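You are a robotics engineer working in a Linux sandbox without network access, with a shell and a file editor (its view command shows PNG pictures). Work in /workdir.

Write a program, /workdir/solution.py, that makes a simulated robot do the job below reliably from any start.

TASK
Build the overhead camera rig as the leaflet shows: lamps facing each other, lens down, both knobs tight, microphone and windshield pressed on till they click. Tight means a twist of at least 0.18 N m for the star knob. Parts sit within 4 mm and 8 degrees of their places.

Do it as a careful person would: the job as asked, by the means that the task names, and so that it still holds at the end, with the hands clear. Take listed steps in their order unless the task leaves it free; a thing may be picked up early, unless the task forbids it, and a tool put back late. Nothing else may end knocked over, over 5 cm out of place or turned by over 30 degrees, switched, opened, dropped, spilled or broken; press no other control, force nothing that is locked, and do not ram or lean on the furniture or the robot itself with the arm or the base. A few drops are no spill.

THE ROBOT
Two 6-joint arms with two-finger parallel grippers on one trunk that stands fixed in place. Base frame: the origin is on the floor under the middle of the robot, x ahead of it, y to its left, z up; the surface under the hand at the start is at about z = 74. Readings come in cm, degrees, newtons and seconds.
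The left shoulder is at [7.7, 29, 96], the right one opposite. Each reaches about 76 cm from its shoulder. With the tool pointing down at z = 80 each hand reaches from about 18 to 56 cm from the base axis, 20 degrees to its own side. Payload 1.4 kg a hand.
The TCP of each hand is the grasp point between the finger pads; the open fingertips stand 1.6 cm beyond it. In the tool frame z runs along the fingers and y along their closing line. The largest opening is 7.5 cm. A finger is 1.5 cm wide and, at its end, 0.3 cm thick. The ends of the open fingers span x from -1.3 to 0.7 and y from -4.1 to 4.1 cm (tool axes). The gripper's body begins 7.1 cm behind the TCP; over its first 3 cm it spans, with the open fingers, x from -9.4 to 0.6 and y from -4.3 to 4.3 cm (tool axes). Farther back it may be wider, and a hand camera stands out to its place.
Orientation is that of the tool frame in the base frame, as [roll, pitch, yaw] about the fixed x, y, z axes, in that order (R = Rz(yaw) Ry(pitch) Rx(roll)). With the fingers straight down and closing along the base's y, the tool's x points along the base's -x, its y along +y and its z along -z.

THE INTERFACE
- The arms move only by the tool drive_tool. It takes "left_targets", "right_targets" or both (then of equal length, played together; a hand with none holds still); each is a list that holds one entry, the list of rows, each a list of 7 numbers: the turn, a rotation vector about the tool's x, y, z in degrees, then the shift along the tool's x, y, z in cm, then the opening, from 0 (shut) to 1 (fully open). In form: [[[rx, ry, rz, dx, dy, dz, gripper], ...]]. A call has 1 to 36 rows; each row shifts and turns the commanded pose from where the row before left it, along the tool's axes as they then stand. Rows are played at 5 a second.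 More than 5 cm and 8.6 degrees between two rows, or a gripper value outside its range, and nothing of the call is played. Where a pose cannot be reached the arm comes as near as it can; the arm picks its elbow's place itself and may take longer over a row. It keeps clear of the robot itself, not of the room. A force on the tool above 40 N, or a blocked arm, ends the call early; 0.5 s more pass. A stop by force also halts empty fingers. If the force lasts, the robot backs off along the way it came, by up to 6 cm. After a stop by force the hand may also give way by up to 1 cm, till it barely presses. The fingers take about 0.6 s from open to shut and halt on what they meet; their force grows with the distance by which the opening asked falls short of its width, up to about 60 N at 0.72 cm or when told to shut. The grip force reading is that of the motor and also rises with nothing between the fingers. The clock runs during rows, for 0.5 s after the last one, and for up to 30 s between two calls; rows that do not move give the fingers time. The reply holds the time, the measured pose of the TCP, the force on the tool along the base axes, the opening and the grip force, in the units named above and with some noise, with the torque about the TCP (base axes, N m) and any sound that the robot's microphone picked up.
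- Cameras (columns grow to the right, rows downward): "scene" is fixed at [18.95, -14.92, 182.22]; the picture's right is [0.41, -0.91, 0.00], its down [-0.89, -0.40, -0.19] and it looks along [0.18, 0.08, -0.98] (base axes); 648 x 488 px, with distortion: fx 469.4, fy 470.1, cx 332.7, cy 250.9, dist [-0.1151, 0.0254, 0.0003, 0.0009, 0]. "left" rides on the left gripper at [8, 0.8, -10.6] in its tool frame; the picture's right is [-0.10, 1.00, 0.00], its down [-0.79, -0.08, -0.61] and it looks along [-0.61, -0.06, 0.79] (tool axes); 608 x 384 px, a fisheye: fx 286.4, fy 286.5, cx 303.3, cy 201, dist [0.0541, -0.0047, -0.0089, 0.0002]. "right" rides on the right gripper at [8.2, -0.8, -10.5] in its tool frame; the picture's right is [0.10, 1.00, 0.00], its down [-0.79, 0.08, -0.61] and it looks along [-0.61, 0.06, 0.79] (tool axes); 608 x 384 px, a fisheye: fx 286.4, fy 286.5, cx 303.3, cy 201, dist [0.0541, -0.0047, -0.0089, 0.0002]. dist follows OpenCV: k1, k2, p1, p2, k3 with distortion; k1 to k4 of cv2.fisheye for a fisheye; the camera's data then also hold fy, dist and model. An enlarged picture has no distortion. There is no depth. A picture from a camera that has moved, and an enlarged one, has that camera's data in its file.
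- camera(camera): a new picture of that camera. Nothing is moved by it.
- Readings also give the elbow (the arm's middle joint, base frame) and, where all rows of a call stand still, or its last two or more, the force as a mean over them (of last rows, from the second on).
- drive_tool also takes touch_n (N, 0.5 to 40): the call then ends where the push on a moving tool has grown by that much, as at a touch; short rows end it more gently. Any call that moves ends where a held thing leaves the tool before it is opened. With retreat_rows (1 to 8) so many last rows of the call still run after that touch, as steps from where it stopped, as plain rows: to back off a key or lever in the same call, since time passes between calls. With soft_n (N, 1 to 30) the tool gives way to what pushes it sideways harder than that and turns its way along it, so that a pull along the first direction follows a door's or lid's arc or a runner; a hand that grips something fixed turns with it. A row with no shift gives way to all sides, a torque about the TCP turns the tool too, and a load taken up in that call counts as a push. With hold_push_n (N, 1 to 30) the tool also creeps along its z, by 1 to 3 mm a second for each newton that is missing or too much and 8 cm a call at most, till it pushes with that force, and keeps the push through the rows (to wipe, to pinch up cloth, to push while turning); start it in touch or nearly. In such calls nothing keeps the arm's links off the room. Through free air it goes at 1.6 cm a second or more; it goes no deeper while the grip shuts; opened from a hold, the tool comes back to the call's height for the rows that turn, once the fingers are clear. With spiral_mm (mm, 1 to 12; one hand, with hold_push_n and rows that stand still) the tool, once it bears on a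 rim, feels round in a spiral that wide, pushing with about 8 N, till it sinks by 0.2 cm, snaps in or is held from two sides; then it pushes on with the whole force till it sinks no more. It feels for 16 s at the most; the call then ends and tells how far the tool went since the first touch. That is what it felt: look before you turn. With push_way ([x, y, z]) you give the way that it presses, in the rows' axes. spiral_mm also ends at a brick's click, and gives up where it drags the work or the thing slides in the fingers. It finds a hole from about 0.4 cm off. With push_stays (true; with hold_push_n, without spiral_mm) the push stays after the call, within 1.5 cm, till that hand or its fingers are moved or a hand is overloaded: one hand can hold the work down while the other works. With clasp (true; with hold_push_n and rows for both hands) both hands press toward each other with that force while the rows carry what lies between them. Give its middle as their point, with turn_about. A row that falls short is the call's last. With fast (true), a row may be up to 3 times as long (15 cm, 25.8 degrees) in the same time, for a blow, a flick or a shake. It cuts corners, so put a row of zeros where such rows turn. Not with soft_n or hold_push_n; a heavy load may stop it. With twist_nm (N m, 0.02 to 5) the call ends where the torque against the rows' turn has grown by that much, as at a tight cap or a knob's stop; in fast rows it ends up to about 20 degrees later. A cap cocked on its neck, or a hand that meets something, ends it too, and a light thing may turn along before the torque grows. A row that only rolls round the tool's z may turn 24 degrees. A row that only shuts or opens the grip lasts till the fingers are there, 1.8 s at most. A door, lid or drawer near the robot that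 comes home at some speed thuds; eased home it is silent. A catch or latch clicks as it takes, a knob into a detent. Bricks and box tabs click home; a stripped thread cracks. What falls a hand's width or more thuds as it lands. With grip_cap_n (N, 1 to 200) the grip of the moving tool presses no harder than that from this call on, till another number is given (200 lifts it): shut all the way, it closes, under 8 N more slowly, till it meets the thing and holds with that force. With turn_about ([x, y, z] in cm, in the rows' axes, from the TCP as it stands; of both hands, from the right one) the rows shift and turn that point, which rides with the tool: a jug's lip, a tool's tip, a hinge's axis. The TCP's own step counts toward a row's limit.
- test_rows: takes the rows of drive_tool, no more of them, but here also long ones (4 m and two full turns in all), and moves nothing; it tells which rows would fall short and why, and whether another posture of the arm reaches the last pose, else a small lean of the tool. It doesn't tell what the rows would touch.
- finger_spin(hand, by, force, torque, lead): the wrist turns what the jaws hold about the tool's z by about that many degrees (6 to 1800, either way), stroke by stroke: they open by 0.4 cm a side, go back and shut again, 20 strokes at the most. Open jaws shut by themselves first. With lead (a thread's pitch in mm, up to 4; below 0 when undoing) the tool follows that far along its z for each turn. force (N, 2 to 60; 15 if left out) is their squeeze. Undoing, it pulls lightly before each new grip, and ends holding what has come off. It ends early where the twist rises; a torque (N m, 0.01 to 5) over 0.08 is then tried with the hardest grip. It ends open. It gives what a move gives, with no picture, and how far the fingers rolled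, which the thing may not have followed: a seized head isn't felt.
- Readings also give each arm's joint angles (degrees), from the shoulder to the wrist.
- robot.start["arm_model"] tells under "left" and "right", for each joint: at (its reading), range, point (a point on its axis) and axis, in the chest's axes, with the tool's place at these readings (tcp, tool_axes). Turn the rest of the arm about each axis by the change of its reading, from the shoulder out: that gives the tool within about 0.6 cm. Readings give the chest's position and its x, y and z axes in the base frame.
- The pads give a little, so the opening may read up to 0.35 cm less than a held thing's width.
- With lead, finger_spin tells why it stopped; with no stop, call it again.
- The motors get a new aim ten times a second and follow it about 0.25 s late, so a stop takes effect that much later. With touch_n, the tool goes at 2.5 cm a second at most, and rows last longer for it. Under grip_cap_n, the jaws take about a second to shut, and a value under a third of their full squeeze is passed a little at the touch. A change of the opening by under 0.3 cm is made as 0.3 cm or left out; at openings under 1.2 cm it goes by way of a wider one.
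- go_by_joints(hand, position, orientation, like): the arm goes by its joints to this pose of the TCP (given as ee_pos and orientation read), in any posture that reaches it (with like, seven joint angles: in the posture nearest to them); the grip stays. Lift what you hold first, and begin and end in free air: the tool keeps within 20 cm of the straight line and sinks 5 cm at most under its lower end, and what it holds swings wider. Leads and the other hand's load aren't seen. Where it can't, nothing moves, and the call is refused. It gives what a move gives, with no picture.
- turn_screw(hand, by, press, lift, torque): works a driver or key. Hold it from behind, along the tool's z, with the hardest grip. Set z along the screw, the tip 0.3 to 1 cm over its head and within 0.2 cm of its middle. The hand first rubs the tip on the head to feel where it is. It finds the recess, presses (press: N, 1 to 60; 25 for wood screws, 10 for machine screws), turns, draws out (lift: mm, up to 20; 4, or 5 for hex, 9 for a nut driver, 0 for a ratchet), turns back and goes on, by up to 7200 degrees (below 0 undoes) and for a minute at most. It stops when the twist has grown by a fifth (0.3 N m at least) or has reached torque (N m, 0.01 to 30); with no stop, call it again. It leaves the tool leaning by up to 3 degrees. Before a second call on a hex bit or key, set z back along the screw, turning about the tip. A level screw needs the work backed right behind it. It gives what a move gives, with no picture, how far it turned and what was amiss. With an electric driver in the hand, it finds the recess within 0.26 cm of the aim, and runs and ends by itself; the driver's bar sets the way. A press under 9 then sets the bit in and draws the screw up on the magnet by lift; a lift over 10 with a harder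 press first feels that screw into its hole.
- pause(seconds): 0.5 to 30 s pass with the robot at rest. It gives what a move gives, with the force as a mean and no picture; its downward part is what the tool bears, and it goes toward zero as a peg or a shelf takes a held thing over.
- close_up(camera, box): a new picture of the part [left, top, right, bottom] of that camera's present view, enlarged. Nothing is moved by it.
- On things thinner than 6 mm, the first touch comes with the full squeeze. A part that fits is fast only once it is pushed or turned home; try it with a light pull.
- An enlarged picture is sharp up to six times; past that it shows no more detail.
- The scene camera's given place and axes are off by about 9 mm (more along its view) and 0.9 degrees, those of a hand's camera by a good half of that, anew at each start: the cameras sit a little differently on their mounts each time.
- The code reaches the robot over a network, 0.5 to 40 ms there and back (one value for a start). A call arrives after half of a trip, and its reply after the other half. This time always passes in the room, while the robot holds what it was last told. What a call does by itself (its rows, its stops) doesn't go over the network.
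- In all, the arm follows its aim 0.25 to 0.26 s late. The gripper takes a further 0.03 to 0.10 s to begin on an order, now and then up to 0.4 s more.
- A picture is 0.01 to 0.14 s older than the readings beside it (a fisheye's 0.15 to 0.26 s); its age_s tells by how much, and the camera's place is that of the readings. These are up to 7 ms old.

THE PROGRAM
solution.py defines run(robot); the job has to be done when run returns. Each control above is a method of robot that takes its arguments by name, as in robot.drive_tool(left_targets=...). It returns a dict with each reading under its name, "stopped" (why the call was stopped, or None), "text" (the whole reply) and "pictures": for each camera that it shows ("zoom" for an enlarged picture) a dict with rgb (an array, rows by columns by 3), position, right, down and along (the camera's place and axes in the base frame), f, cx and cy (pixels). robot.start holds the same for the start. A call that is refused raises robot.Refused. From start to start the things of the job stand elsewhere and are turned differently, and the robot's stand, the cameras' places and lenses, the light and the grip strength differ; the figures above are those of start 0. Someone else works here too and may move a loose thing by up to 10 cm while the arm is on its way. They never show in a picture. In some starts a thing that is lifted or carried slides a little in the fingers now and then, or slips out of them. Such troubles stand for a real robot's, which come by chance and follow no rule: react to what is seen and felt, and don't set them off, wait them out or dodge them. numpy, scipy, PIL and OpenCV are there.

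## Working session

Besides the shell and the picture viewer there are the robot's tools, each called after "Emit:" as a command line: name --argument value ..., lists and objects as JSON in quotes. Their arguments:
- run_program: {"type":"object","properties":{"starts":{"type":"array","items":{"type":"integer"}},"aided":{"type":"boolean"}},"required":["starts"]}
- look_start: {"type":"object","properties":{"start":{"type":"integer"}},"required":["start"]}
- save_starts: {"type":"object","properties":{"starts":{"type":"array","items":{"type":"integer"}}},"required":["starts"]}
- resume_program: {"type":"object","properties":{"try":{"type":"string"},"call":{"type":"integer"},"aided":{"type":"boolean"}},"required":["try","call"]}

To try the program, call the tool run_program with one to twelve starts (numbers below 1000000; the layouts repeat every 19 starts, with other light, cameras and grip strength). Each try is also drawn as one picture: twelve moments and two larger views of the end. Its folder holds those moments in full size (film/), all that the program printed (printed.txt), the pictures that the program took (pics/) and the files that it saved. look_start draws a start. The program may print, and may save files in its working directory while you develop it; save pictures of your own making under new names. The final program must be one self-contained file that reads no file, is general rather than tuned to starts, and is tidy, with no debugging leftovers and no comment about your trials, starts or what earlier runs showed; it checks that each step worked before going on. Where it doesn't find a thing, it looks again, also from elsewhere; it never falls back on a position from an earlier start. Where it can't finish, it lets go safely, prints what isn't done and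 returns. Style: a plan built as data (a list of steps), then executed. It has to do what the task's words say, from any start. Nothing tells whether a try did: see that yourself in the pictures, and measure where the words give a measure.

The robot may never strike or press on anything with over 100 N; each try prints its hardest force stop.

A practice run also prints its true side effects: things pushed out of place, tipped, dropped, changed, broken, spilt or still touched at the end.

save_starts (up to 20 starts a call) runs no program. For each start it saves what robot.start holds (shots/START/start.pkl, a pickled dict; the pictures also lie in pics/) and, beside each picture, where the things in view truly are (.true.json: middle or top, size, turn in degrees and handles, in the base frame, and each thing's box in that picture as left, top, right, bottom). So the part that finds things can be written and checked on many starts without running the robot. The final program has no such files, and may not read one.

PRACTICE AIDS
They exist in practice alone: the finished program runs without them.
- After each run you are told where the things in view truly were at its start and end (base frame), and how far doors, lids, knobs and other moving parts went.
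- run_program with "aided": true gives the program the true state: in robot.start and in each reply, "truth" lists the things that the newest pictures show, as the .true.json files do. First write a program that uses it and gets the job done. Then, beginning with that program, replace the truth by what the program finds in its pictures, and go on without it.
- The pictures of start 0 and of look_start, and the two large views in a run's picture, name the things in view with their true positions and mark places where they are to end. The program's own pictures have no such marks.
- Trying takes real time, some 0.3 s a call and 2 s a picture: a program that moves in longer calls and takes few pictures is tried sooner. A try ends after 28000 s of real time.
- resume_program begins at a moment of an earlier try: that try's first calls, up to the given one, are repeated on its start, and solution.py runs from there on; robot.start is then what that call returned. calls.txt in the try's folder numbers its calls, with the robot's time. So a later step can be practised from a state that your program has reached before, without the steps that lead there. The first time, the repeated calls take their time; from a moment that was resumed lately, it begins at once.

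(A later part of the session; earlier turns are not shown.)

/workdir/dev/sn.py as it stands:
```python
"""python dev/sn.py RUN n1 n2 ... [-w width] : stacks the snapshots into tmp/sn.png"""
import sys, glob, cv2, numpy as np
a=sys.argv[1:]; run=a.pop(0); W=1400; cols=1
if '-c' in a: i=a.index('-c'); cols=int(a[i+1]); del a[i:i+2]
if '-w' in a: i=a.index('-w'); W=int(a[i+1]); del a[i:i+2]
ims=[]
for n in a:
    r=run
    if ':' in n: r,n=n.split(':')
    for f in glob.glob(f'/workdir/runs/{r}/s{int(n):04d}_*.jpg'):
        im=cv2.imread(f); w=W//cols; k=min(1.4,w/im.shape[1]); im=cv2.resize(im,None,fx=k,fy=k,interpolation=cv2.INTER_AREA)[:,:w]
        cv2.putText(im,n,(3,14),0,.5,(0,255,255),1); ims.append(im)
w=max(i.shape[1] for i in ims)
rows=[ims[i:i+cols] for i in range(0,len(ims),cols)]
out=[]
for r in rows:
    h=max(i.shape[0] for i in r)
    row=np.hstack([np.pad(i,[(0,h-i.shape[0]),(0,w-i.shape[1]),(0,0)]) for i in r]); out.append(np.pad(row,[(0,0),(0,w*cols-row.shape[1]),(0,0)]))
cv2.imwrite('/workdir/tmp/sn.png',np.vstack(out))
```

Emit:
run_program --starts '[1016,301,302,303,304,305,306,307,308,309,310,311]'

```text
start 1016: the program ran to its end; ended at 2728 s after 2073 calls; force stops 0; side effects: none; picture: runs/042_start1016/film.png
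truly, at the start (base frame, cm): square post middle [45.4, 33.5, 83.0], turned -97.0 degrees; video lamp middle [37.1, 42.4, 78.0], turned 86.0 degrees; orange filter middle [39.7, -28.7, 77.5], turned -124.0 degrees; square post middle [44.5, 26.9, 83.0], turned -97.0 degrees; video lamp middle [61.6, 0.1, 78.0], turned -11.0 degrees; blue filter middle [43.3, -23.2, 77.5], turned -124.0 degrees; cross bar middle [30.1, 15.7, 74.5], turned -89.0 degrees; camera cradle middle [30.6, -40.4, 75.2], turned -142.0 degrees; little camera middle [53.6, 29.1, 75.9], turned 81.0 degrees; star knob middle [62.2, 10.6, 75.0], turned 121.0 degrees; star knob middle [31.3, 35.1, 75.0], turned 8.0 degrees; microphone middle [30.8, -24.8, 75.1], turned 142.0 degrees; windshield middle [61.9, -8.8, 75.5], turned 176.0 degrees; post block middle [45.0, 30.2, 75.4], turned -97.0 degrees; filter block middle [41.6, -26.0, 75.1], turned -124.0 degrees; rig base middle [46.5, -1.0, 76.7], turned -90.0 degrees
truly, at the end (base frame, cm): square post middle [48.3, 12.0, 84.0], turned -91.0 degrees; video lamp middle [40.9, 11.0, 79.6], turned -1.0 degrees; orange filter middle [40.9, 10.2, 82.6], turned 180.0 degrees; square post middle [48.3, -14.0, 84.0], turned -1.0 degrees; video lamp middle [40.9, -13.0, 79.6], turned -180.0 degrees; blue filter middle [40.9, -12.2, 82.6], turned -180.0 degrees; cross bar middle [48.2, -0.9, 91.1], turned -90.0 degrees; camera cradle middle [48.2, -1.0, 91.8], turned -90.0 degrees; little camera middle [48.2, -1.0, 92.9], turned -90.0 degrees; star knob middle [48.3, -14.0, 92.6], turned -48.0 degrees; star knob middle [48.3, 12.0, 92.6], turned 80.0 degrees; microphone middle [53.1, -8.0, 78.6], turned -119.0 degrees; windshield middle [53.1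, -8.0, 81.3], turned -58.0 degrees; filter block middle [41.2, -26.0, 75.1], turned -123.0 degrees; post block middle [48.7, 30.7, 75.4], turned -94.0 degrees; white candle middle [53.0, 55.8, 78.7], turned -90.0 degrees
windshield: the arm was stopped: DROPPED
left lamp: the arm was stopped: DROPPED
blue filter: the arm was stopped: DROPPED
right post: the arm was stopped: DROPPED
right post: the hand has met something
right post: the post is not seen in the hand
cross bar: the arm was stopped: DROPPED
right knob: the arm was stopped: DROPPED
left knob: the arm was stopped: DROPPED
left knob: the fingers have slipped off the knob
left knob: the star knob is no longer where it was
left knob: the fingers have slipped off the knob
left knob: the star knob is no longer where it was
cradle: the arm was stopped: DROPPED
camera: the arm was stopped: DROPPED
The rig is built.

start 301: the program ran to its end; ended at 2561 s after 2291 calls; force stops 0; side effects: none; picture: runs/042_start301/film.png
truly, at the start (base frame, cm): square post middle [59.2, 27.8, 83.0], turned -98.0 degrees; video lamp middle [50.0, 15.4, 78.0], turned -85.0 degrees; orange filter middle [54.9, -36.5, 77.5], turned -113.0 degrees; square post middle [58.4, 21.3, 83.0], turned -98.0 degrees; video lamp middle [51.7, -49.3, 78.0], turned -143.0 degrees; blue filter middle [57.5, -30.4, 77.5], turned -113.0 degrees; cross bar middle [30.7, -6.6, 74.5], turned 90.0 degrees; camera cradle middle [37.8, -30.4, 75.2], turned -28.0 degrees; little camera middle [51.0, 35.5, 75.9], turned 148.0 degrees; star knob middle [60.2, -8.2, 75.0], turned -133.0 degrees; star knob middle [41.9, 18.2, 75.0], turned 11.0 degrees; microphone middle [38.2, -42.4, 75.1], turned -152.0 degrees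; windshield middle [39.3, -51.2, 75.5], turned -148.0 degrees; cork candle holder middle [35.0, 66.5, 75.4], turned -90.0 degrees; white candle middle [53.0, 50.8, 78.7], turned -90.0 degrees; red candle middle [53.0, 54.4, 78.7], turned -90.0 degrees
truly, at the end (base frame, cm): square post middle [59.2, 27.8, 83.0], turned -98.0 degrees; video lamp middle [40.9, 6.0, 79.6], turned 0.0 degrees; orange filter middle [35.5, -47.1, 76.1], turned 59.0 degrees; square post middle [58.4, 21.3, 83.0], turned -98.0 degrees; video lamp middle [40.9, -18.0, 79.6], turned 180.0 degrees; blue filter middle [40.9, -17.2, 82.6], turned 180.0 degrees; cross bar middle [30.7, -6.6, 74.5], turned 90.0 degrees; camera cradle middle [37.8, -30.4, 75.2], turned -28.0 degrees; little camera middle [51.0, 35.5, 75.9], turned 148.0 degrees; star knob middle [60.2, -8.2, 75.0], turned -133.0 degrees; star knob middle [41.9, 18.2, 75.0], turned 11.0 degrees; microphone middle [53.1, -13.0, 78.6], turned -120.0 degrees; windshield middle [53.1, -13.0, 81.3], turned -12.0 degrees; white candle middle [53.0, 50.8, 78.7], turned -90.0 degrees; filter block middle [55.9, -33.3, 75.1], turned -113.0 degrees; red candle middle [53.0, 54.4, 78.7], turned -90.0 degrees
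windshield: the arm was stopped: DROPPED
left lamp: the arm was stopped: DROPPED
orange filter: the orange filter does not go into its seat
orange filter: the orange filter does not go into its seat
orange filter: the orange filter does not go into its seat
orange filter: the orange filter does not go into its seat
left lamp: the lamp is not seen in the hand
left lamp: the lamp does not go home
orange filter: the orange filter is no longer where it was
orange filter: the orange filter is no longer where it was
orange filter: the orange filter is no longer where it was
orange filter: the orange filter is no longer where it was
orange filter: the orange filter is no longer where it was
orange filter: the orange filter is no longer where it was
orange filter: the orange filter is not found
orange filter: the orange filter is not found
Not done: orange filter, right post, left post, cross bar, right knob, left knob, cradle, camera

start 302: the program ran to its end; ended at 940 s after 761 calls; force stops 0; side effects: rig filter l on the floor; picture: runs/042_start302/film.png
truly, at the start (base frame, cm): square post middle [55.5, 22.9, 83.0], turned -117.0 degrees; video lamp middle [38.1, 19.9, 78.0], turned -24.0 degrees; orange filter middle [55.5, -33.3, 77.5], turned -86.0 degrees; square post middle [52.5, 17.0, 83.0], turned -117.0 degrees; video lamp middle [77.3, -28.5, 78.0], turned -99.0 degrees; blue filter middle [55.0, -26.7, 77.5], turned -86.0 degrees; cross bar middle [35.5, -15.9, 74.5], turned 79.0 degrees; camera cradle middle [37.0, -39.3, 75.2], turned 32.0 degrees; little camera middle [60.2, 33.2, 75.9], turned -16.0 degrees; star knob middle [38.2, 11.8, 75.0], turned 101.0 degrees; star knob middle [66.0, -5.7, 75.0], turned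 -80.0 degrees; microphone middle [46.0, -31.8, 75.1], turned -40.0 degrees; post block middle [54.0, 19.9, 75.4], turned -117.0 degrees; filter block middle [55.4, -30.0, 75.1], turned -86.0 degrees; rig base middle [51.5, -6.0, 76.7], turned -90.0 degrees
truly, at the end (base frame, cm): square post middle [55.5, 22.9, 83.0], turned -117.0 degrees; video lamp middle [45.9, 6.1, 79.6], turned 0.0 degrees; orange filter middle [43.8, 5.6, 0.1], turned -74.0 degrees; square post middle [52.5, 17.0, 83.0], turned -117.0 degrees; video lamp middle [45.9, -18.0, 79.6], turned -179.0 degrees; blue filter middle [45.9, -17.2, 82.6], turned -179.0 degrees; cross bar middle [35.5, -15.9, 74.5], turned 79.0 degrees; camera cradle middle [37.0, -39.3, 75.2], turned 32.0 degrees; little camera middle [60.2, 33.2, 75.9], turned -16.0 degrees; star knob middle [38.2, 11.8, 75.0], turned 101.0 degrees; star knob middle [65.6, -9.6, 75.4], turned 149.0 degrees; microphone middle [58.1, -13.0, 78.6], turned 159.0 degrees; windshield middle [58.1, -13.0, 81.3], turned -147.0 degrees; filter block middle [54.9, -30.1, 75.1], turned -84.0 degrees; post block middle [54.0, 19.9, 75.4], turned -117.0 degrees; white candle middle [58.0, 50.8, 78.7], turned -90.0 degrees
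right knob: the arm was stopped: DROPPED
left lamp: the arm was stopped: DROPPED
orange filter: the arm was stopped: DROPPED
orange filter: the orange filter is no longer where it was
orange filter: the orange filter is not found
orange filter: the orange filter is not found
orange filter: the orange filter is out of reach
orange filter: the orange filter is no longer where it was
orange filter: the orange filter is out of reach
orange filter: the orange filter is no longer where it was
Not done: orange filter, right post, left post, cross bar, right knob, left knob, cradle, camera

start 303: the program ran to its end; ended at 1891 s after 1350 calls; force stops 0; side effects: none; picture: runs/042_start303/film.png
truly, at the start (base frame, cm): square post middle [54.6, 17.7, 83.0], turned -70.0 degrees; video lamp middle [36.4, 17.4, 78.0], turned -2.0 degrees; orange filter middle [54.4, -38.8, 77.5], turned -101.0 degrees; square post middle [56.8, 11.5, 83.0], turned -70.0 degrees; video lamp middle [71.3, -18.3, 78.0], turned -33.0 degrees; blue filter middle [55.7, -32.3, 77.5], turned -101.0 degrees; cross bar middle [42.3, -4.6, 74.5], turned -93.0 degrees; camera cradle middle [51.7, -47.7, 75.2], turned -84.0 degrees; little camera middle [53.0, 34.2, 75.9], turned -77.0 degrees; star knob middle [47.7, 24.9, 75.0], turned 85.0 degrees; star knob middle [47.3, 19.4, 75.0], turned -96.0 degrees; microphone middle [43.2, -34.6, 75.1], turned -78.0 degrees; windshield middle [70.4, -28.8, 75.5], turned -34.0 degrees; post block middle [55.7, 14.6, 75.4], turned -70.0 degrees; filter block middle [55.2, -35.6, 75.1], turned -101.0 degrees; white candle middle [63.0, 45.8, 78.7], turned -90.0 degrees
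truly, at the end (base frame, cm): square post middle [58.3, 2.0, 84.0], turned -91.0 degrees; video lamp middle [50.9, 1.0, 79.6], turned 0.0 degrees; orange filter middle [50.9, 0.2, 82.6], turned -178.0 degrees; square post middle [58.3, -24.0, 84.0], turned -91.0 degrees; video lamp middle [50.9, -23.0, 79.6], turned -180.0 degrees; blue filter middle [50.9, -22.2, 82.6], turned -179.0 degrees; cross bar middle [58.3, -11.0, 91.1], turned -90.0 degrees; camera cradle middle [58.3, -11.1, 91.8], turned 90.0 degrees; little camera middle [58.4, -11.0, 92.9], turned 91.0 degrees; star knob middle [58.3, 2.0, 92.6], turned 1.0 degrees; star knob middle [58.3, -23.9, 92.6], turned -110.0 degrees; microphone middle [63.1, -18.0, 78.6], turned -146.0 degrees; windshield middle [63.1, -18.0, 81.3], turned -160.0 degrees; filter block middle [54.7, -35.5, 75.1], turned -101.0 degrees; post block middle [55.1, 14.2, 75.4], turned -73.0 degrees; white candle middle [63.0, 45.8, 78.7], turned -90.0 degrees
microphone: the arm was stopped: DROPPED
cradle: the arm was stopped: DROPPED
camera: the arm was stopped: DROPPED
camera: the camera is no longer where it was
The rig is built.

start 304: the program ran to its end; ended at 2847 s after 2468 calls; force stops 0; side effects: none; picture: runs/042_start304/film.png
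truly, at the start (base frame, cm): square post middle [57.0, 11.4, 83.0], turned -84.0 degrees; video lamp middle [32.7, 11.2, 78.0], turned 32.0 degrees; orange filter middle [48.1, -40.7, 77.5], turned -82.0 degrees; square post middle [57.7, 4.8, 83.0], turned -84.0 degrees; video lamp middle [56.9, -16.0, 78.0], turned 56.0 degrees; blue filter middle [47.2, -34.2, 77.5], turned -82.0 degrees; cross bar middle [23.4, -6.0, 74.5], turned -83.0 degrees; camera cradle middle [25.1, -43.1, 75.2], turned 150.0 degrees; little camera middle [23.2, 28.0, 75.9], turned -18.0 degrees; star knob middle [41.3, 12.7, 75.0], turned 179.0 degrees; star knob middle [56.0, -3.4, 75.0], turned 31.0 degrees; microphone middle [55.0, -40.6, 75.1], turned -25.0 degrees; windshield middle [25.3, -28.1, 75.5], turned -116.0 degrees; rig base middle [41.5, -11.0, 76.7], turned -90.0 degrees; filter block middle [47.8, -37.4, 75.1], turned -82.0 degrees; post block middle [57.4, 8.1, 75.4], turned -84.0 degrees
truly, at the end (base frame, cm): square post middle [57.0, 11.4, 83.0], turned -84.0 degrees; video lamp middle [35.9, -23.0, 79.6], turned 179.0 degrees; orange filter middle [41.0, 27.1, 74.1], turned 152.0 degrees; square post middle [57.7, 4.8, 83.0], turned -84.0 degrees; video lamp middle [35.9, 1.0, 79.6], turned -176.0 degrees; blue filter middle [35.9, -22.2, 82.6], turned -1.0 degrees; cross bar middle [23.4, -6.0, 74.5], turned -83.0 degrees; camera cradle middle [25.1, -43.1, 75.2], turned 150.0 degrees; little camera middle [23.2, 28.0, 75.9], turned -18.0 degrees; star knob middle [40.0, 13.6, 75.0], turned -173.0 degrees; star knob middle [56.0, -3.4, 75.0], turned 31.0 degrees; microphone middle [48.1, -18.0, 78.6], turned -105.0 degrees; windshield middle [48.1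, -18.0, 81.4], turned -118.0 degrees; white candle middle [48.0, 45.8, 78.7], turned -90.0 degrees; filter block middle [47.8, -37.4, 75.1], turned -81.0 degrees; red candle middle [48.0, 49.4, 78.7], turned -90.0 degrees
right lamp: the arm was stopped: DROPPED
right lamp: the lamp is no longer where it was
right lamp: the lamp is no longer where it was
orange filter: the arm was stopped: DROPPED
orange filter: the orange filter does not go into its seat
left lamp: the lamp is no longer where it was
left lamp: the lamp is no longer where it was
left lamp: the lamp is no longer where it was
left lamp: the lamp is no longer where it was
left lamp: the lamp is no longer where it was
left lamp: the lamp is no longer where it was
orange filter: the fingers missed the orange filter
orange filter: the fingers missed the orange filter
orange filter: the orange filter does not go into its seat
orange filter: the orange filter cannot be put there as it is held
orange filter: the orange filter does not go into its seat
orange filter: the orange filter cannot be put there as it is held
orange filter: the orange filter does not go into its seat
orange filter: the orange filter cannot be put there as it is held
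Not done: orange filter, right post, left post, cross bar, right knob, left knob, cradle, camera

start 305: the program ran to its end; ended at 910 s after 765 calls; force stops 0; side effects: none; picture: runs/042_start305/film.png
truly, at the start (base frame, cm): square post middle [46.8, 28.6, 83.0], turned -80.0 degrees; video lamp middle [29.9, 10.1, 78.0], turned 59.0 degrees; orange filter middle [52.2, -36.5, 77.5], turned -99.0 degrees; square post middle [48.0, 22.1, 83.0], turned -80.0 degrees; video lamp middle [35.8, -33.8, 78.0], turned 171.0 degrees; blue filter middle [53.3, -29.9, 77.5], turned -99.0 degrees; cross bar middle [28.8, -11.7, 74.5], turned 107.0 degrees; camera cradle middle [62.0, -26.1, 75.2], turned -170.0 degrees; little camera middle [60.5, 16.8, 75.9], turned 9.0 degrees; star knob middle [32.8, 25.3, 75.0], turned 110.0 degrees; star knob middle [35.7, 31.7, 75.0], turned -144.0 degrees; microphone middle [28.7, -34.7, 75.1], turned 74.0 degrees; windshield middle [42.6, -36.6, 75.5], turned -9.0 degrees; post block middle [47.4, 25.3, 75.4], turned -80.0 degrees; rig base middle [46.5, -6.0, 76.7], turned -90.0 degrees; filter block middle [52.9, -33.2, 75.1], turned -99.0 degrees
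truly, at the end (base frame, cm): square post middle [46.8, 28.6, 83.0], turned -80.0 degrees; video lamp middle [40.9, 6.0, 79.6], turned -1.0 degrees; orange filter middle [34.0, -45.9, 76.1], turned -126.0 degrees; square post middle [48.0, 22.1, 83.0], turned -80.0 degrees; video lamp middle [40.9, -17.9, 79.6], turned 180.0 degrees; blue filter middle [40.9, -17.1, 82.6], turned 179.0 degrees; cross bar middle [28.8, -11.7, 74.5], turned 107.0 degrees; camera cradle middle [62.0, -26.1, 75.2], turned -170.0 degrees; little camera middle [60.5, 16.8, 75.9], turned 9.0 degrees; star knob middle [32.8, 25.3, 75.0], turned 110.0 degrees; star knob middle [35.7, 31.7, 75.0], turned -144.0 degrees; microphone middle [53.1, -13.0, 78.6], turned -122.0 degrees; windshield middle [53.1, -13.0, 81.3], turned 167.0 degrees; post block middle [47.4, 25.3, 75.4], turned -80.0 degrees; filter block middle [53.0, -33.2, 75.1], turned -98.0 degrees; white candle middle [53.0, 50.8, 78.7], turned -90.0 degrees
windshield: the arm was stopped: DROPPED
blue filter: the arm was stopped: DROPPED
orange filter: the arm was stopped: DROPPED
orange filter: the orange filter is no longer where it was
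orange filter: the orange filter is no longer where it was
orange filter: the orange filter is no longer where it was
orange filter: the orange filter is no longer where it was
orange filter: the orange filter is no longer where it was
orange filter: the orange filter is no longer where it was
orange filter: the orange filter is no longer where it was
Not done: orange filter, right post, left post, cross bar, right knob, left knob, cradle, camera

start 306: the program ran to its end; ended at 1552 s after 1191 calls; force stops 0; side effects: none; picture: runs/042_start306/film.png
truly, at the start (base frame, cm): square post middle [65.5, 6.1, 83.0], turned -103.0 degrees; video lamp middle [35.7, 9.7, 78.0], turned 73.0 degrees; orange filter middle [58.4, -50.2, 77.5], turned -59.0 degrees; square post middle [64.0, -0.3, 83.0], turned -103.0 degrees; video lamp middle [46.0, -61.4, 78.0], turned 79.0 degrees; blue filter middle [54.9, -44.6, 77.5], turned -59.0 degrees; cross bar middle [32.8, -22.0, 74.5], turned 87.0 degrees; camera cradle middle [35.1, -59.1, 75.2], turned 109.0 degrees; little camera middle [36.7, 21.1, 75.9], turned -10.0 degrees; star knob middle [62.5, 13.9, 75.0], turned 118.0 degrees; star knob middle [41.3, 0.7, 75.0], turned 154.0 degrees; microphone middle [37.5, -44.2, 75.1], turned -113.0 degrees; windshield middle [45.8, -53.0, 75.5], turned 123.0 degrees; rig base middle [46.5, -21.0, 76.7], turned -90.0 degrees; post block middle [64.8, 2.9, 75.4], turned -103.0 degrees; filter block middle [56.8, -47.3, 75.1], turned -59.0 degrees
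truly, at the end (base frame, cm): square post middle [48.3, -8.0, 84.0], turned 180.0 degrees; video lamp middle [40.9, -9.0, 79.6], turned 2.0 degrees; orange filter middle [40.9, -9.8, 82.6], turned 2.0 degrees; square post middle [48.3, -34.0, 84.0], turned 180.0 degrees; video lamp middle [40.9, -33.0, 79.6], turned -180.0 degrees; blue filter middle [40.9, -32.2, 82.6], turned 0.0 degrees; cross bar middle [48.2, -21.0, 91.1], turned -90.0 degrees; camera cradle middle [35.1, -59.1, 75.2], turned 109.0 degrees; little camera middle [36.7, 21.1, 75.9], turned -10.0 degrees; star knob middle [62.5, 13.9, 75.0], turned 118.0 degrees; star knob middle [44.1, -6.9, 76.6], turned 22.0 degrees; microphone middle [53.1, -28.0, 78.6], turned -137.0 degrees; windshield middle [53.1, -28.0, 81.3], turned 38.0 degrees; white candle middle [53.0, 35.8, 78.7], turned -90.0 degrees; red candle middle [53.0, 39.4, 78.7], turned -90.0 degrees; cork candle holder middle [35.0, 51.5, 75.4], turned -90.0 degrees
windshield: the arm was stopped: DROPPED
right lamp: the arm was stopped: DROPPED
left post: the arm was stopped: DROPPED
left post: the hand has met something
right knob: the star knob is no longer where it was
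right knob: the right knob is out of reach
right knob: the right knob is out of reach
right knob: the star knob is no longer where it was
right knob: the arm was stopped: DROPPED
right knob: the right knob is out of reach
right knob: the star knob is no longer where it was
right knob: the right knob is out of reach
Not done: right knob, left knob, cradle, camera

start 307: the program ran to its end; ended at 2163 s after 1531 calls; force stops 0; side effects: none; picture: runs/042_start307/film.png
truly, at the start (base frame, cm): square post middle [60.2, 26.3, 83.0], turned -111.0 degrees; video lamp middle [40.0, 25.1, 78.0], turned -140.0 degrees; orange filter middle [56.5, -29.3, 77.5], turned -72.0 degrees; square post middle [57.9, 20.2, 83.0], turned -111.0 degrees; video lamp middle [35.8, -33.3, 78.0], turned 31.0 degrees; blue filter middle [54.5, -23.0, 77.5], turned -72.0 degrees; cross bar middle [30.7, -3.3, 74.5], turned -88.0 degrees; camera cradle middle [38.9, -25.7, 75.2], turned -169.0 degrees; little camera middle [54.9, 36.0, 75.9], turned 44.0 degrees; star knob middle [30.2, 28.4, 75.0], turned -80.0 degrees; star knob middle [47.1, 26.9, 75.0], turned -112.0 degrees; microphone middle [59.5, -10.8, 75.1], turned 148.0 degrees; windshield middle [56.6, -39.6, 75.5], turned -92.0 degrees; rig base middle [46.5, -1.0, 76.7], turned -90.0 degrees; filter block middle [55.7, -26.1, 75.1], turned -72.0 degrees; post block middle [59.1, 23.3, 75.4], turned -111.0 degrees
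truly, at the end (base frame, cm): square post middle [48.3, 12.0, 84.0], turned -91.0 degrees; video lamp middle [40.9, 11.0, 79.6], turned 0.0 degrees; orange filter middle [40.9, 10.2, 82.6], turned 1.0 degrees; square post middle [48.3, -14.0, 84.0], turned -91.0 degrees; video lamp middle [40.9, -12.9, 79.6], turned -180.0 degrees; blue filter middle [40.9, -12.1, 82.6], turned -179.0 degrees; cross bar middle [48.4, -1.0, 91.1], turned -90.0 degrees; camera cradle middle [48.4, -1.0, 91.8], turned 90.0 degrees; little camera middle [48.5, -1.1, 92.9], turned -90.0 degrees; star knob middle [48.3, 12.0, 92.6], turned -131.0 degrees; star knob middle [48.3, -14.0, 92.6], turned -28.0 degrees; microphone middle [53.1, -8.0, 78.6], turned -106.0 degrees; windshield middle [53.1, -8.0, 81.3], turned -135.0 degrees; filter block middle [55.2, -26.3, 75.1], turned -71.0 degrees; post block middle [58.2, 23.4, 75.4], turned -113.0 degrees; white candle middle [53.0, 55.8, 78.7], turned -90.0 degrees
microphone: the arm was stopped: DROPPED
right post: the arm was stopped: DROPPED
right post: the hand has met something
right knob: the arm was stopped: DROPPED
cradle: the arm was stopped: DROPPED
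cradle: the cradle is no longer where it was
camera: the arm was stopped: DROPPED
camera: the camera is no longer where it was
The rig is built.

start 308: the program ran to its end; ended at 1914 s after 1492 calls; force stops 0; side effects: none; picture: runs/042_start308/film.png
truly, at the start (base frame, cm): square post middle [41.7, 22.3, 83.0], turned -94.0 degrees; video lamp middle [56.6, 3.5, 78.0], turned 111.0 degrees; orange filter middle [38.7, -35.3, 77.5], turned -86.0 degrees; square post middle [41.2, 15.7, 83.0], turned -94.0 degrees; video lamp middle [23.4, -33.5, 78.0], turned 137.0 degrees; blue filter middle [38.3, -28.7, 77.5], turned -86.0 degrees; cross bar middle [27.2, 10.4, 74.5], turned 88.0 degrees; camera cradle middle [56.4, -35.0, 75.2], turned -20.0 degrees; little camera middle [53.1, 20.7, 75.9], turned -87.0 degrees; star knob middle [24.7, 35.8, 75.0], turned -148.0 degrees; star knob middle [54.8, 11.1, 75.0], turned 33.0 degrees; microphone middle [43.0, -46.2, 75.1], turned -18.0 degrees; windshield middle [38.7, -52.9, 75.5], turned 2.0 degrees; post block middle [41.4, 19.0, 75.4], turned -94.0 degrees; rig base middle [41.5, -6.0, 76.7], turned -90.0 degrees; filter block middle [38.6, -32.0, 75.1], turned -86.0 degrees
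truly, at the end (base frame, cm): square post middle [43.3, 7.0, 84.0], turned -91.0 degrees; video lamp middle [35.9, 6.0, 79.6], turned 0.0 degrees; orange filter middle [35.9, 5.2, 82.6], turned 0.0 degrees; square post middle [43.3, -19.0, 84.0], turned -91.0 degrees; video lamp middle [35.9, -18.0, 79.6], turned -179.0 degrees; blue filter middle [35.9, -17.2, 82.6], turned 1.0 degrees; cross bar middle [43.3, -6.0, 91.1], turned 90.0 degrees; camera cradle middle [43.4, -6.1, 91.8], turned 90.0 degrees; little camera middle [43.4, -6.1, 92.9], turned -90.0 degrees; star knob middle [43.3, 7.0, 92.6], turned -110.0 degrees; star knob middle [43.3, -19.0, 92.6], turned -127.0 degrees; microphone middle [48.1, -13.0, 78.6], turned -100.0 degrees; windshield middle [48.1, -13.0, 81.3], turned 171.0 degrees; filter block middle [38.7, -32.0, 75.1], turned -86.0 degrees; post block middle [41.3, 19.0, 75.4], turned -93.0 degrees; white candle middle [48.0, 50.8, 78.7], turned -90.0 degrees
windshield: the arm was stopped: DROPPED
right lamp: the arm was stopped: DROPPED
right lamp: the hand has met something
orange filter: the orange filter is no longer where it was
cross bar: the arm was stopped: DROPPED
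left knob: the arm was stopped: DROPPED
left knob: the star knob cannot be put there as it is held
camera: the camera is no longer where it was
camera: the arm was stopped: DROPPED
camera: the camera is no longer where it was
The rig is built.

start 309: the program ran to its end; ended at 1780 s after 1291 calls; force stops 0; side effects: none; picture: runs/042_start309/film.png
truly, at the start (base frame, cm): square post middle [45.6, 36.6, 83.0], turned -72.0 degrees; video lamp middle [35.3, 37.8, 78.0], turned 88.0 degrees; orange filter middle [49.1, -26.3, 77.5], turned -119.0 degrees; square post middle [47.6, 30.4, 83.0], turned -72.0 degrees; video lamp middle [47.6, -34.4, 78.0], turned -146.0 degrees; blue filter middle [52.3, -20.6, 77.5], turned -119.0 degrees; cross bar middle [25.9, -7.6, 74.5], turned -86.0 degrees; camera cradle middle [27.4, -34.0, 75.2], turned 123.0 degrees; little camera middle [32.3, 27.7, 75.9], turned -84.0 degrees; star knob middle [32.7, 51.6, 75.0], turned -44.0 degrees; star knob middle [54.8, -7.2, 75.0], turned 73.0 degrees; microphone middle [60.7, -1.6, 75.1], turned -88.0 degrees; windshield middle [54.3, -13.2, 75.5], turned -10.0 degrees; post block middle [46.6, 33.5, 75.4], turned -72.0 degrees; filter block middle [50.8, -23.5, 75.1], turned -119.0 degrees; rig base middle [41.5, 4.0, 76.7], turned -90.0 degrees
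truly, at the end (base frame, cm): square post middle [43.3, 17.0, 84.0], turned -91.0 degrees; video lamp middle [35.9, 16.0, 79.6], turned 0.0 degrees; orange filter middle [35.9, 15.2, 82.6], turned -179.0 degrees; square post middle [43.3, -9.0, 84.0], turned 179.0 degrees; video lamp middle [35.9, -8.0, 79.6], turned 180.0 degrees; blue filter middle [35.9, -7.2, 82.6], turned -179.0 degrees; cross bar middle [43.2, 3.9, 91.1], turned -90.0 degrees; camera cradle middle [43.1, 4.0, 91.8], turned 90.0 degrees; little camera middle [43.1, 4.0, 92.9], turned -90.0 degrees; star knob middle [43.3, 17.0, 92.6], turned -70.0 degrees; star knob middle [43.3, -9.0, 92.6], turned 14.0 degrees; windshield middle [48.1, -3.0, 81.3], turned 96.0 degrees; post block middle [46.3, 33.4, 75.4], turned -72.0 degrees; filter block middle [50.8, -23.5, 75.1], turned -119.0 degrees; white candle middle [48.0, 60.8, 78.7], turned -90.0 degrees; rig base middle [41.5, 4.0, 76.7], turned -90.0 degrees
blue filter: the arm was stopped: DROPPED
blue filter: the blue filter cannot be put there as it is held
blue filter: the blue filter cannot be put there as it is held
blue filter: the blue filter cannot be put there as it is held
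orange filter: the arm was stopped: DROPPED
camera: the arm was stopped: DROPPED
The rig is built.

start 310: the program ran to its end; ended at 2527 s after 1932 calls; force stops 0; side effects: none; picture: runs/042_start310/film.png
truly, at the start (base frame, cm): square post middle [54.9, 15.1, 83.0], turned -106.0 degrees; video lamp middle [33.7, 6.9, 78.0], turned 51.0 degrees; orange filter middle [53.2, -44.1, 77.5], turned -98.0 degrees; square post middle [53.2, 8.8, 83.0], turned -106.0 degrees; video lamp middle [34.1, -37.3, 78.0], turned -128.0 degrees; blue filter middle [54.2, -37.6, 77.5], turned -98.0 degrees; cross bar middle [32.7, -16.8, 74.5], turned -86.0 degrees; camera cradle middle [34.3, -49.3, 75.2], turned 127.0 degrees; little camera middle [41.3, 28.1, 75.9], turned -75.0 degrees; star knob middle [31.0, 14.5, 75.0], turned 35.0 degrees; star knob middle [40.5, 5.5, 75.0], turned -168.0 degrees; microphone middle [52.5, -55.0, 75.1], turned 34.0 degrees; windshield middle [43.0, -36.6, 75.5], turned -96.0 degrees; rig base middle [46.5, -16.0, 76.7], turned -90.0 degrees; post block middle [54.1, 11.9, 75.4], turned -106.0 degrees; filter block middle [53.8, -40.9, 75.1], turned -98.0 degrees
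truly, at the end (base frame, cm): square post middle [48.3, -3.0, 84.0], turned -92.0 degrees; video lamp middle [40.9, -4.0, 79.6], turned 0.0 degrees; orange filter middle [40.9, -4.8, 82.6], turned 180.0 degrees; square post middle [48.3, -29.0, 84.0], turned 179.0 degrees; video lamp middle [40.9, -28.0, 79.6], turned 180.0 degrees; blue filter middle [40.9, -27.2, 82.6], turned -179.0 degrees; cross bar middle [48.2, -16.1, 91.1], turned 90.0 degrees; camera cradle middle [48.2, -16.0, 91.8], turned 91.0 degrees; little camera middle [48.3, -16.1, 92.9], turned -89.0 degrees; star knob middle [48.3, -3.0, 92.6], turned 3.0 degrees; star knob middle [48.3, -29.0, 92.6], turned 173.0 degrees; microphone middle [53.1, -23.0, 78.6], turned 129.0 degrees; windshield middle [53.1, -23.0, 81.3], turned -174.0 degrees; white candle middle [53.0, 40.8, 78.7], turned -90.0 degrees; red candle middle [53.0, 44.4, 78.7], turned -90.0 degrees; red candle middle [53.0, 48.0, 78.7], turned -90.0 degrees
windshield: the arm was stopped: DROPPED
orange filter: the arm was stopped: DROPPED
cross bar: the arm was stopped: stopped in row 6 (right hand): the held thing left the tool; the commanded pose is now the measured one
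left knob: the arm was stopped: DROPPED
left knob: the star knob does not go into its seat
left knob: the fingers have slipped off the knob
left knob: the star knob is no longer where it was
cradle: the arm was stopped: DROPPED
The rig is built.

start 311: the program ran to its end; ended at 915 s after 576 calls; force stops 0; side effects: none; picture: runs/042_start311/film.png
truly, at the start (base frame, cm): square post middle [51.3, 17.9, 83.0], turned -99.0 degrees; video lamp middle [39.0, 20.7, 78.0], turned -152.0 degrees; orange filter middle [50.0, -38.9, 77.5], turned -90.0 degrees; square post middle [50.3, 11.4, 83.0], turned -99.0 degrees; video lamp middle [59.1, -14.4, 78.0], turned -99.0 degrees; blue filter middle [49.9, -32.3, 77.5], turned -90.0 degrees; cross bar middle [25.5, -9.8, 74.5], turned -100.0 degrees; camera cradle middle [25.1, -34.8, 75.2], turned 122.0 degrees; little camera middle [27.7, 29.0, 75.9], turned -168.0 degrees; star knob middle [50.2, 26.4, 75.0], turned -58.0 degrees; star knob middle [59.8, 3.6, 75.0], turned -135.0 degrees; microphone middle [33.9, -34.0, 75.1], turned -167.0 degrees; windshield middle [35.7, -43.3, 75.5], turned 105.0 degrees; rig base middle [41.5, -11.0, 76.7], turned -90.0 degrees; post block middle [50.8, 14.6, 75.4], turned -99.0 degrees; filter block middle [50.1, -35.6, 75.1], turned -90.0 degrees
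truly, at the end (base frame, cm): square post middle [51.3, 17.9, 83.0], turned -99.0 degrees; video lamp middle [35.9, -23.0, 79.6], turned -180.0 degrees; orange filter middle [50.0, -38.9, 77.5], turned -90.0 degrees; square post middle [50.3, 11.4, 83.0], turned -99.0 degrees; video lamp middle [40.0, -11.5, 77.2], turned -148.0 degrees; blue filter middle [49.9, -32.3, 77.5], turned -90.0 degrees; cross bar middle [25.5, -9.8, 74.5], turned -100.0 degrees; camera cradle middle [25.1, -34.8, 75.2], turned 122.0 degrees; little camera middle [27.7, 29.0, 75.9], turned -168.0 degrees; star knob middle [50.2, 26.4, 75.0], turned -58.0 degrees; star knob middle [59.8, 3.6, 75.0], turned -135.0 degrees; microphone middle [48.1, -18.0, 78.6], turned 121.0 degrees; windshield middle [48.1, -18.0, 81.3], turned 133.0 degrees; white candle middle [48.0, 45.8, 78.7], turned -90.0 degrees; red candle middle [48.0, 49.4, 78.7], turned -90.0 degrees; filter block middle [50.1, -35.6, 75.1], turned -90.0 degrees
right lamp: the arm was stopped: DROPPED
left lamp: the lamp is no longer where it was
left lamp: the lamp is no longer where it was
left lamp: the lamp is no longer where it was
left lamp: the left lamp is not found
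left lamp: the left lamp is not found
left lamp: the left lamp is not found
left lamp: the lamp is no longer where it was
left lamp: the left lamp is not found
Not done: left lamp, blue filter, orange filter, right post, left post, cross bar, right knob, left knob, cradle, camera
```

```bash
cd /workdir; for r in 304 301 311; do echo "=== $r"; grep -E "\] lamp|== |MISHAP|DROP |leg " runs/042_start$r/log.txt | cut -c1-130 | sed -E 's/ +/ /g' | awk '/== orange/{f=1} !f' | head -32; done
```

```text
=== 304
[59 43s] lamp [31.65 10.49] 0.66
[59 43s] lamp [ 54.98 -17.45] 0.65
[59 43s] == microphone
[62 68s] leg right 10.48 width 2.8 lean 2.74 100.0 hold [-0.58 0. 0.53] via [ 34. -35.02 75.5 ]
[83 94s] leg right 5.06 width 1.4 lean 32.1 65.0 hold [-1.22 0. 5.42] via None
[117 132s] == windshield
[121 141s] leg right 9.68 width 3.0 lean 25.0 115.0 hold [0.67 0. 1.43] via [ 34. -36.1 75.49]
[140 164s] leg right 4.02 width 3.0 lean 35.03 55.0 hold [-0.64 0. 1.83] via None
[178 209s] == right lamp
[182 218s] leg right 2.48 width 5.0 lean 20.01 20.0 hold [-0. -0.35 5.58] via None
[191 229s] DROP lamp [ 55.11 -17.32 80.66]
[193 231s] MISHAP the arm was stopped: DROPPED
[233 276s] lamp [ 54.78 -15.79] 0.49
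[236 306s] leg right 6.86 width 5.0 lean 3.2 80.0 hold [0. 0.58 5.27] via [ 36. -46. 74.83]
[256 333s] MISHAP the lamp is no longer where it was
[293 386s] lamp [ 36.21 -47.72] 0.51
[296 417s] leg right 5.88 width 5.0 lean 2.11 85.0 hold [-0. -0.76 5.23] via [32. 18. 74.83]
[320 460s] MISHAP the lamp is no longer where it was
[351 509s] lamp [32.42 18.46] 0.52
[354 537s] leg right 2.33 width 5.0 lean 5.04 5.0 hold [-0. -0.07 5.6 ] via None
[402 584s] == left lamp
[408 595s] leg left 3.59 width 5.0 lean 32.69 55.0 hold [-0. -0.84 5.43] via None
[451 652s] == blue filter
[455 660s] leg right 2.57 width 0.3 lean 2.93 0.0 hold [-0. 0. 6.1] via None
=== 301
[60 43s] lamp [ 52.98 -48.44] 0.73
[60 43s] lamp [50.08 16.36] 0.59
[60 43s] == microphone
[63 72s] leg right 5.49 width 1.4 lean 31.86 65.0 hold [-1.22 0. 5.42] via None
[99 116s] == windshield
[103 126s] leg right 8.76 width 3.0 lean 14.97 75.0 hold [0.6 0. 1.7] via [ 35.05 -49.64 75.49]
[112 137s] DROP windshield [ 37. -48.28 78.62]
[114 140s] MISHAP the arm was stopped: DROPPED
[158 192s] leg right 4.06 width 3.0 lean 25.19 65.0 hold [-0.67 0. 1.77] via None
[204 240s] == right lamp
[208 249s] leg right 3.08 width 5.0 lean 9.95 10.0 hold [-0. -0.03 5.59] via None
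[253 288s] == left lamp
[257 298s] leg left 3.09 width 1.9 lean 9.9 10.0 hold [ 0.07 -0.35 8.48] via None
[265 311s] DROP lamp [44.93 12.94 84.94]
[267 314s] MISHAP the arm was stopped: DROPPED
[308 358s] lamp [46.91 17.99] 0.44
[313 390s] leg left 9.95 width 5.0 lean 12.14 100.0 hold [ 0. -0.81 5.13] via [31.64 37.16 75.37]
[333 426s] leg left 3.27 width 5.0 lean 37.04 50.0 hold [-0. -0.81 5.46] via None
[382 498s] == blue filter
[386 506s] leg right 3.68 width 0.3 lean 19.8 20.0 hold [-0.14 0. 6.21] via None
=== 311
[58 42s] lamp [ 59.59 -13.79] 0.67
[58 42s] lamp [39.02 21.04] 0.67
[58 42s] == microphone
[61 75s] leg right 9.8 width 2.8 lean 3.07 100.0 hold [0.61 0. 0.66] via [ 43.93 -12.06 77.16]
[81 100s] leg right 4.54 width 1.4 lean 46.97 50.0 hold [1.06 0. 5.8 ] via None
[109 135s] == windshield
[113 144s] leg right 4.89 width 3.0 lean 40.03 50.0 hold [0.51 0. 1.86] via None
[146 181s] == right lamp
[150 192s] leg right 4.62 width 5.0 lean 24.98 25.0 hold [-0. 0.26 6.66] via None
[160 206s] DROP lamp [ 44.56 -17.63 92.21]
[162 208s] MISHAP the arm was stopped: DROPPED
[203 253s] lamp None 0
[206 287s] leg left 4.61 width 5.0 lean 49.95 50.0 hold [-0. 0.61 5.46] via None
[246 322s] == left lamp
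[286 370s] lamp [ 50.29 -29.85] 0.21
[291 403s] MISHAP the lamp is no longer where it was
[330 460s] lamp [ 49.66 -37.44] 0.12
[335 492s] MISHAP the lamp is no longer where it was
[374 547s] lamp [ 50.52 -37.69] 0.07
[379 574s] MISHAP the lamp is no longer where it was
[418 630s] lamp None 0
[418 630s] MISHAP the left lamp is not found
[456 692s] lamp None 0
[456 692s] MISHAP the left lamp is not found
[494 761s] lamp None 0
[494 761s] MISHAP the left lamp is not found
[532 828s] lamp [ 51. -37.69] 0.04
[537 861s] MISHAP the lamp is no longer where it was
[576 915s] lamp None 0
[576 915s] MISHAP the left lamp is not found
```

```bash
cd /workdir; dev/st 042_start304 402 451 "relax|sink" | cut -c1-110; python dev/sn.py 042_start304 408 451 042_start301:313 042_start301:333 -w 1500 -c 2; grep -E "score" runs/042_start311/log.txt | awk '$1=="[203"||$1=="[286"' | cut -c12-70 | tr '\n' '|' | sed -E 's/ +/ /g'
```

```text
402 measure lamp [.9 .92] .81 moved [.02 -.03 -. .2 .18 .01] left [-. .01 -.02 -. -.05 -.08] right [-.05 .07 -
402 seated [.02 -.07 -.01 .28 .04 -.3]
402 == left lamp
403 lookout left 563 1.31 1.0 22.66
406 measure lamp [.56 .56] .45 moved [-.28 .02 .15 -.08 .91 -.03] left [.06 .26 -.29 -.27 .11 .12]
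408 measure lamp [.59 .56] .44 moved [-.04 . .02 -.03 .21 -.] left [.01 .04 -.05 -.07 . .02]
408 leg left 3.59 width 5.0 lean 32.69 55.0 hold [-. -.84 5.43] via None
412 measure lamp [.81 .] .81 moved [.19 -.01 -.32 . .25 .01] left [-.06 -.02 .03 .05 -.05 .03]
414 shut 4.96 for 5.0
415 best pose 1.69
416 lookout right 544 1.26 1.0 29.11
421 measure lamp [.66 .91] .49 moved [.02 -.44 .18 -4.26 .05 .88] left [.01 -.01 .01 . .07 .06] right [-. -.06
426 measure lamp [.66 .89] .48 moved [. .04 . .46 -.08 -.07] left [-.05 -.1 .08 .29 -.06 .16] right [.01 .01 .
426 line up .9 [-.16 -.01 2.21 -.29 .57 -.05] [.11 .14 -. .52 -.1 -.4]
431 measure lamp [.68 .86] .49 moved [. -.01 . .07 -.02 -.01] left [.02 -. .02 . .06 .07] right [.02 -. . . -.
431 line up .6 [-.05 -.02 1.88 .11 -.07 .01] [-. -.01 -.03 .01 .04 -.06]
434 at [.06 .11 .77 .15 .01 -.07] [1.5 -1.9 .6]
438 measure lamp [.64 .86] .48 moved [-. -.02 -.01 .11 .02 -.07] left [.1 .06 -.01 -.18 .23 -.05] right [-.01 
445 measure lamp [.73 .86] .46 moved [-.01 -.05 -.06 .21 .11 .02] left [-.06 -. -.01 .16 -.22 .05] right [.05 
445 sunk [-.04 .03 .01 .73 .08 .06] 0
451 measure lamp [.91 .85] .47 moved [.02 . -.06 .99 -.12 .01] left [-.14 -.03 .06 .15 .12 .11] right [.03 .01
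451 seated [-.01 .04 -.05 1.72 -.04 .08]
451 == blue filter
 lamp [ 48.8 -37.7] score 0.63 support 0.29| lamp [ 29.4 -65.2] score 0.62 support 0.07| lamp [ 24.7 -65. ] score 0.61 support 0.11| lamp [ 42.4 -64.5] score 0.60 support 0.08| lamp [ 31.1 -65.2] score 0.59 support 0.08| lamp [ 80.8 -63.5] score 0.59 support 0.17| lamp [ 80.9 -66.4] score 0.59 support 0.19| lamp [ 35.8 -64.7] score 0.58 support 0.11| lamp [ 39.3 -65. ] score 0.58 support 0.12| lamp [ 45.5 -64.2] score 0.57 support 0.14| lamp [ 46.6 -26.3] score 0.57 support 0.18| lamp [ 49.4 -64.6] score 0.57 support 0.13| lamp [ 73.3 -64.1] score 0.56 support 0.12| lamp [63.5 -6.3] score 0.56 support 0.20| lamp [ 24.4 -21.2] score 0.56 support 0.26| lamp [75.7 16.4] score 0.55 support 0.27| lamp [ 75.5 -66.5] score 0.66 support 0.15| lamp [ 50.3 -29.9] score 0.65 support 0.32| lamp [ 82.2 -64.9] score 0.65 support 0.18| lamp [ 73.1 -64.8] score 0.59 support 0.18| lamp [ 46.9 -26.4] score 0.58 support 0.20| lamp [ 31.7 -65.1] score 0.58 support 0.12| lamp [ 82.5 -58.1] score 0.57 support 0.13| lamp [ 28.9 -65.3] score 0.57 support 0.10| lamp [ 64.3 -11. ] score 0.56 support 0.24| lamp [ 82.1 -54.6] score 0.56 support 0.15| lamp [ 69.4 -64.6] score 0.56 support 0.18| lamp [ 63.8 -18.2] score 0.56 support 0.22| lamp [ 49.5 -32.1] score 0.56 support 0.30| lamp [ 63.2 -13.8] score 0.56 support 0.24| lamp [ 24.1 -20.7] score 0.56 support 0.33| lamp [ 82.2 -51.2] score 0.55 support 0.11|
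```

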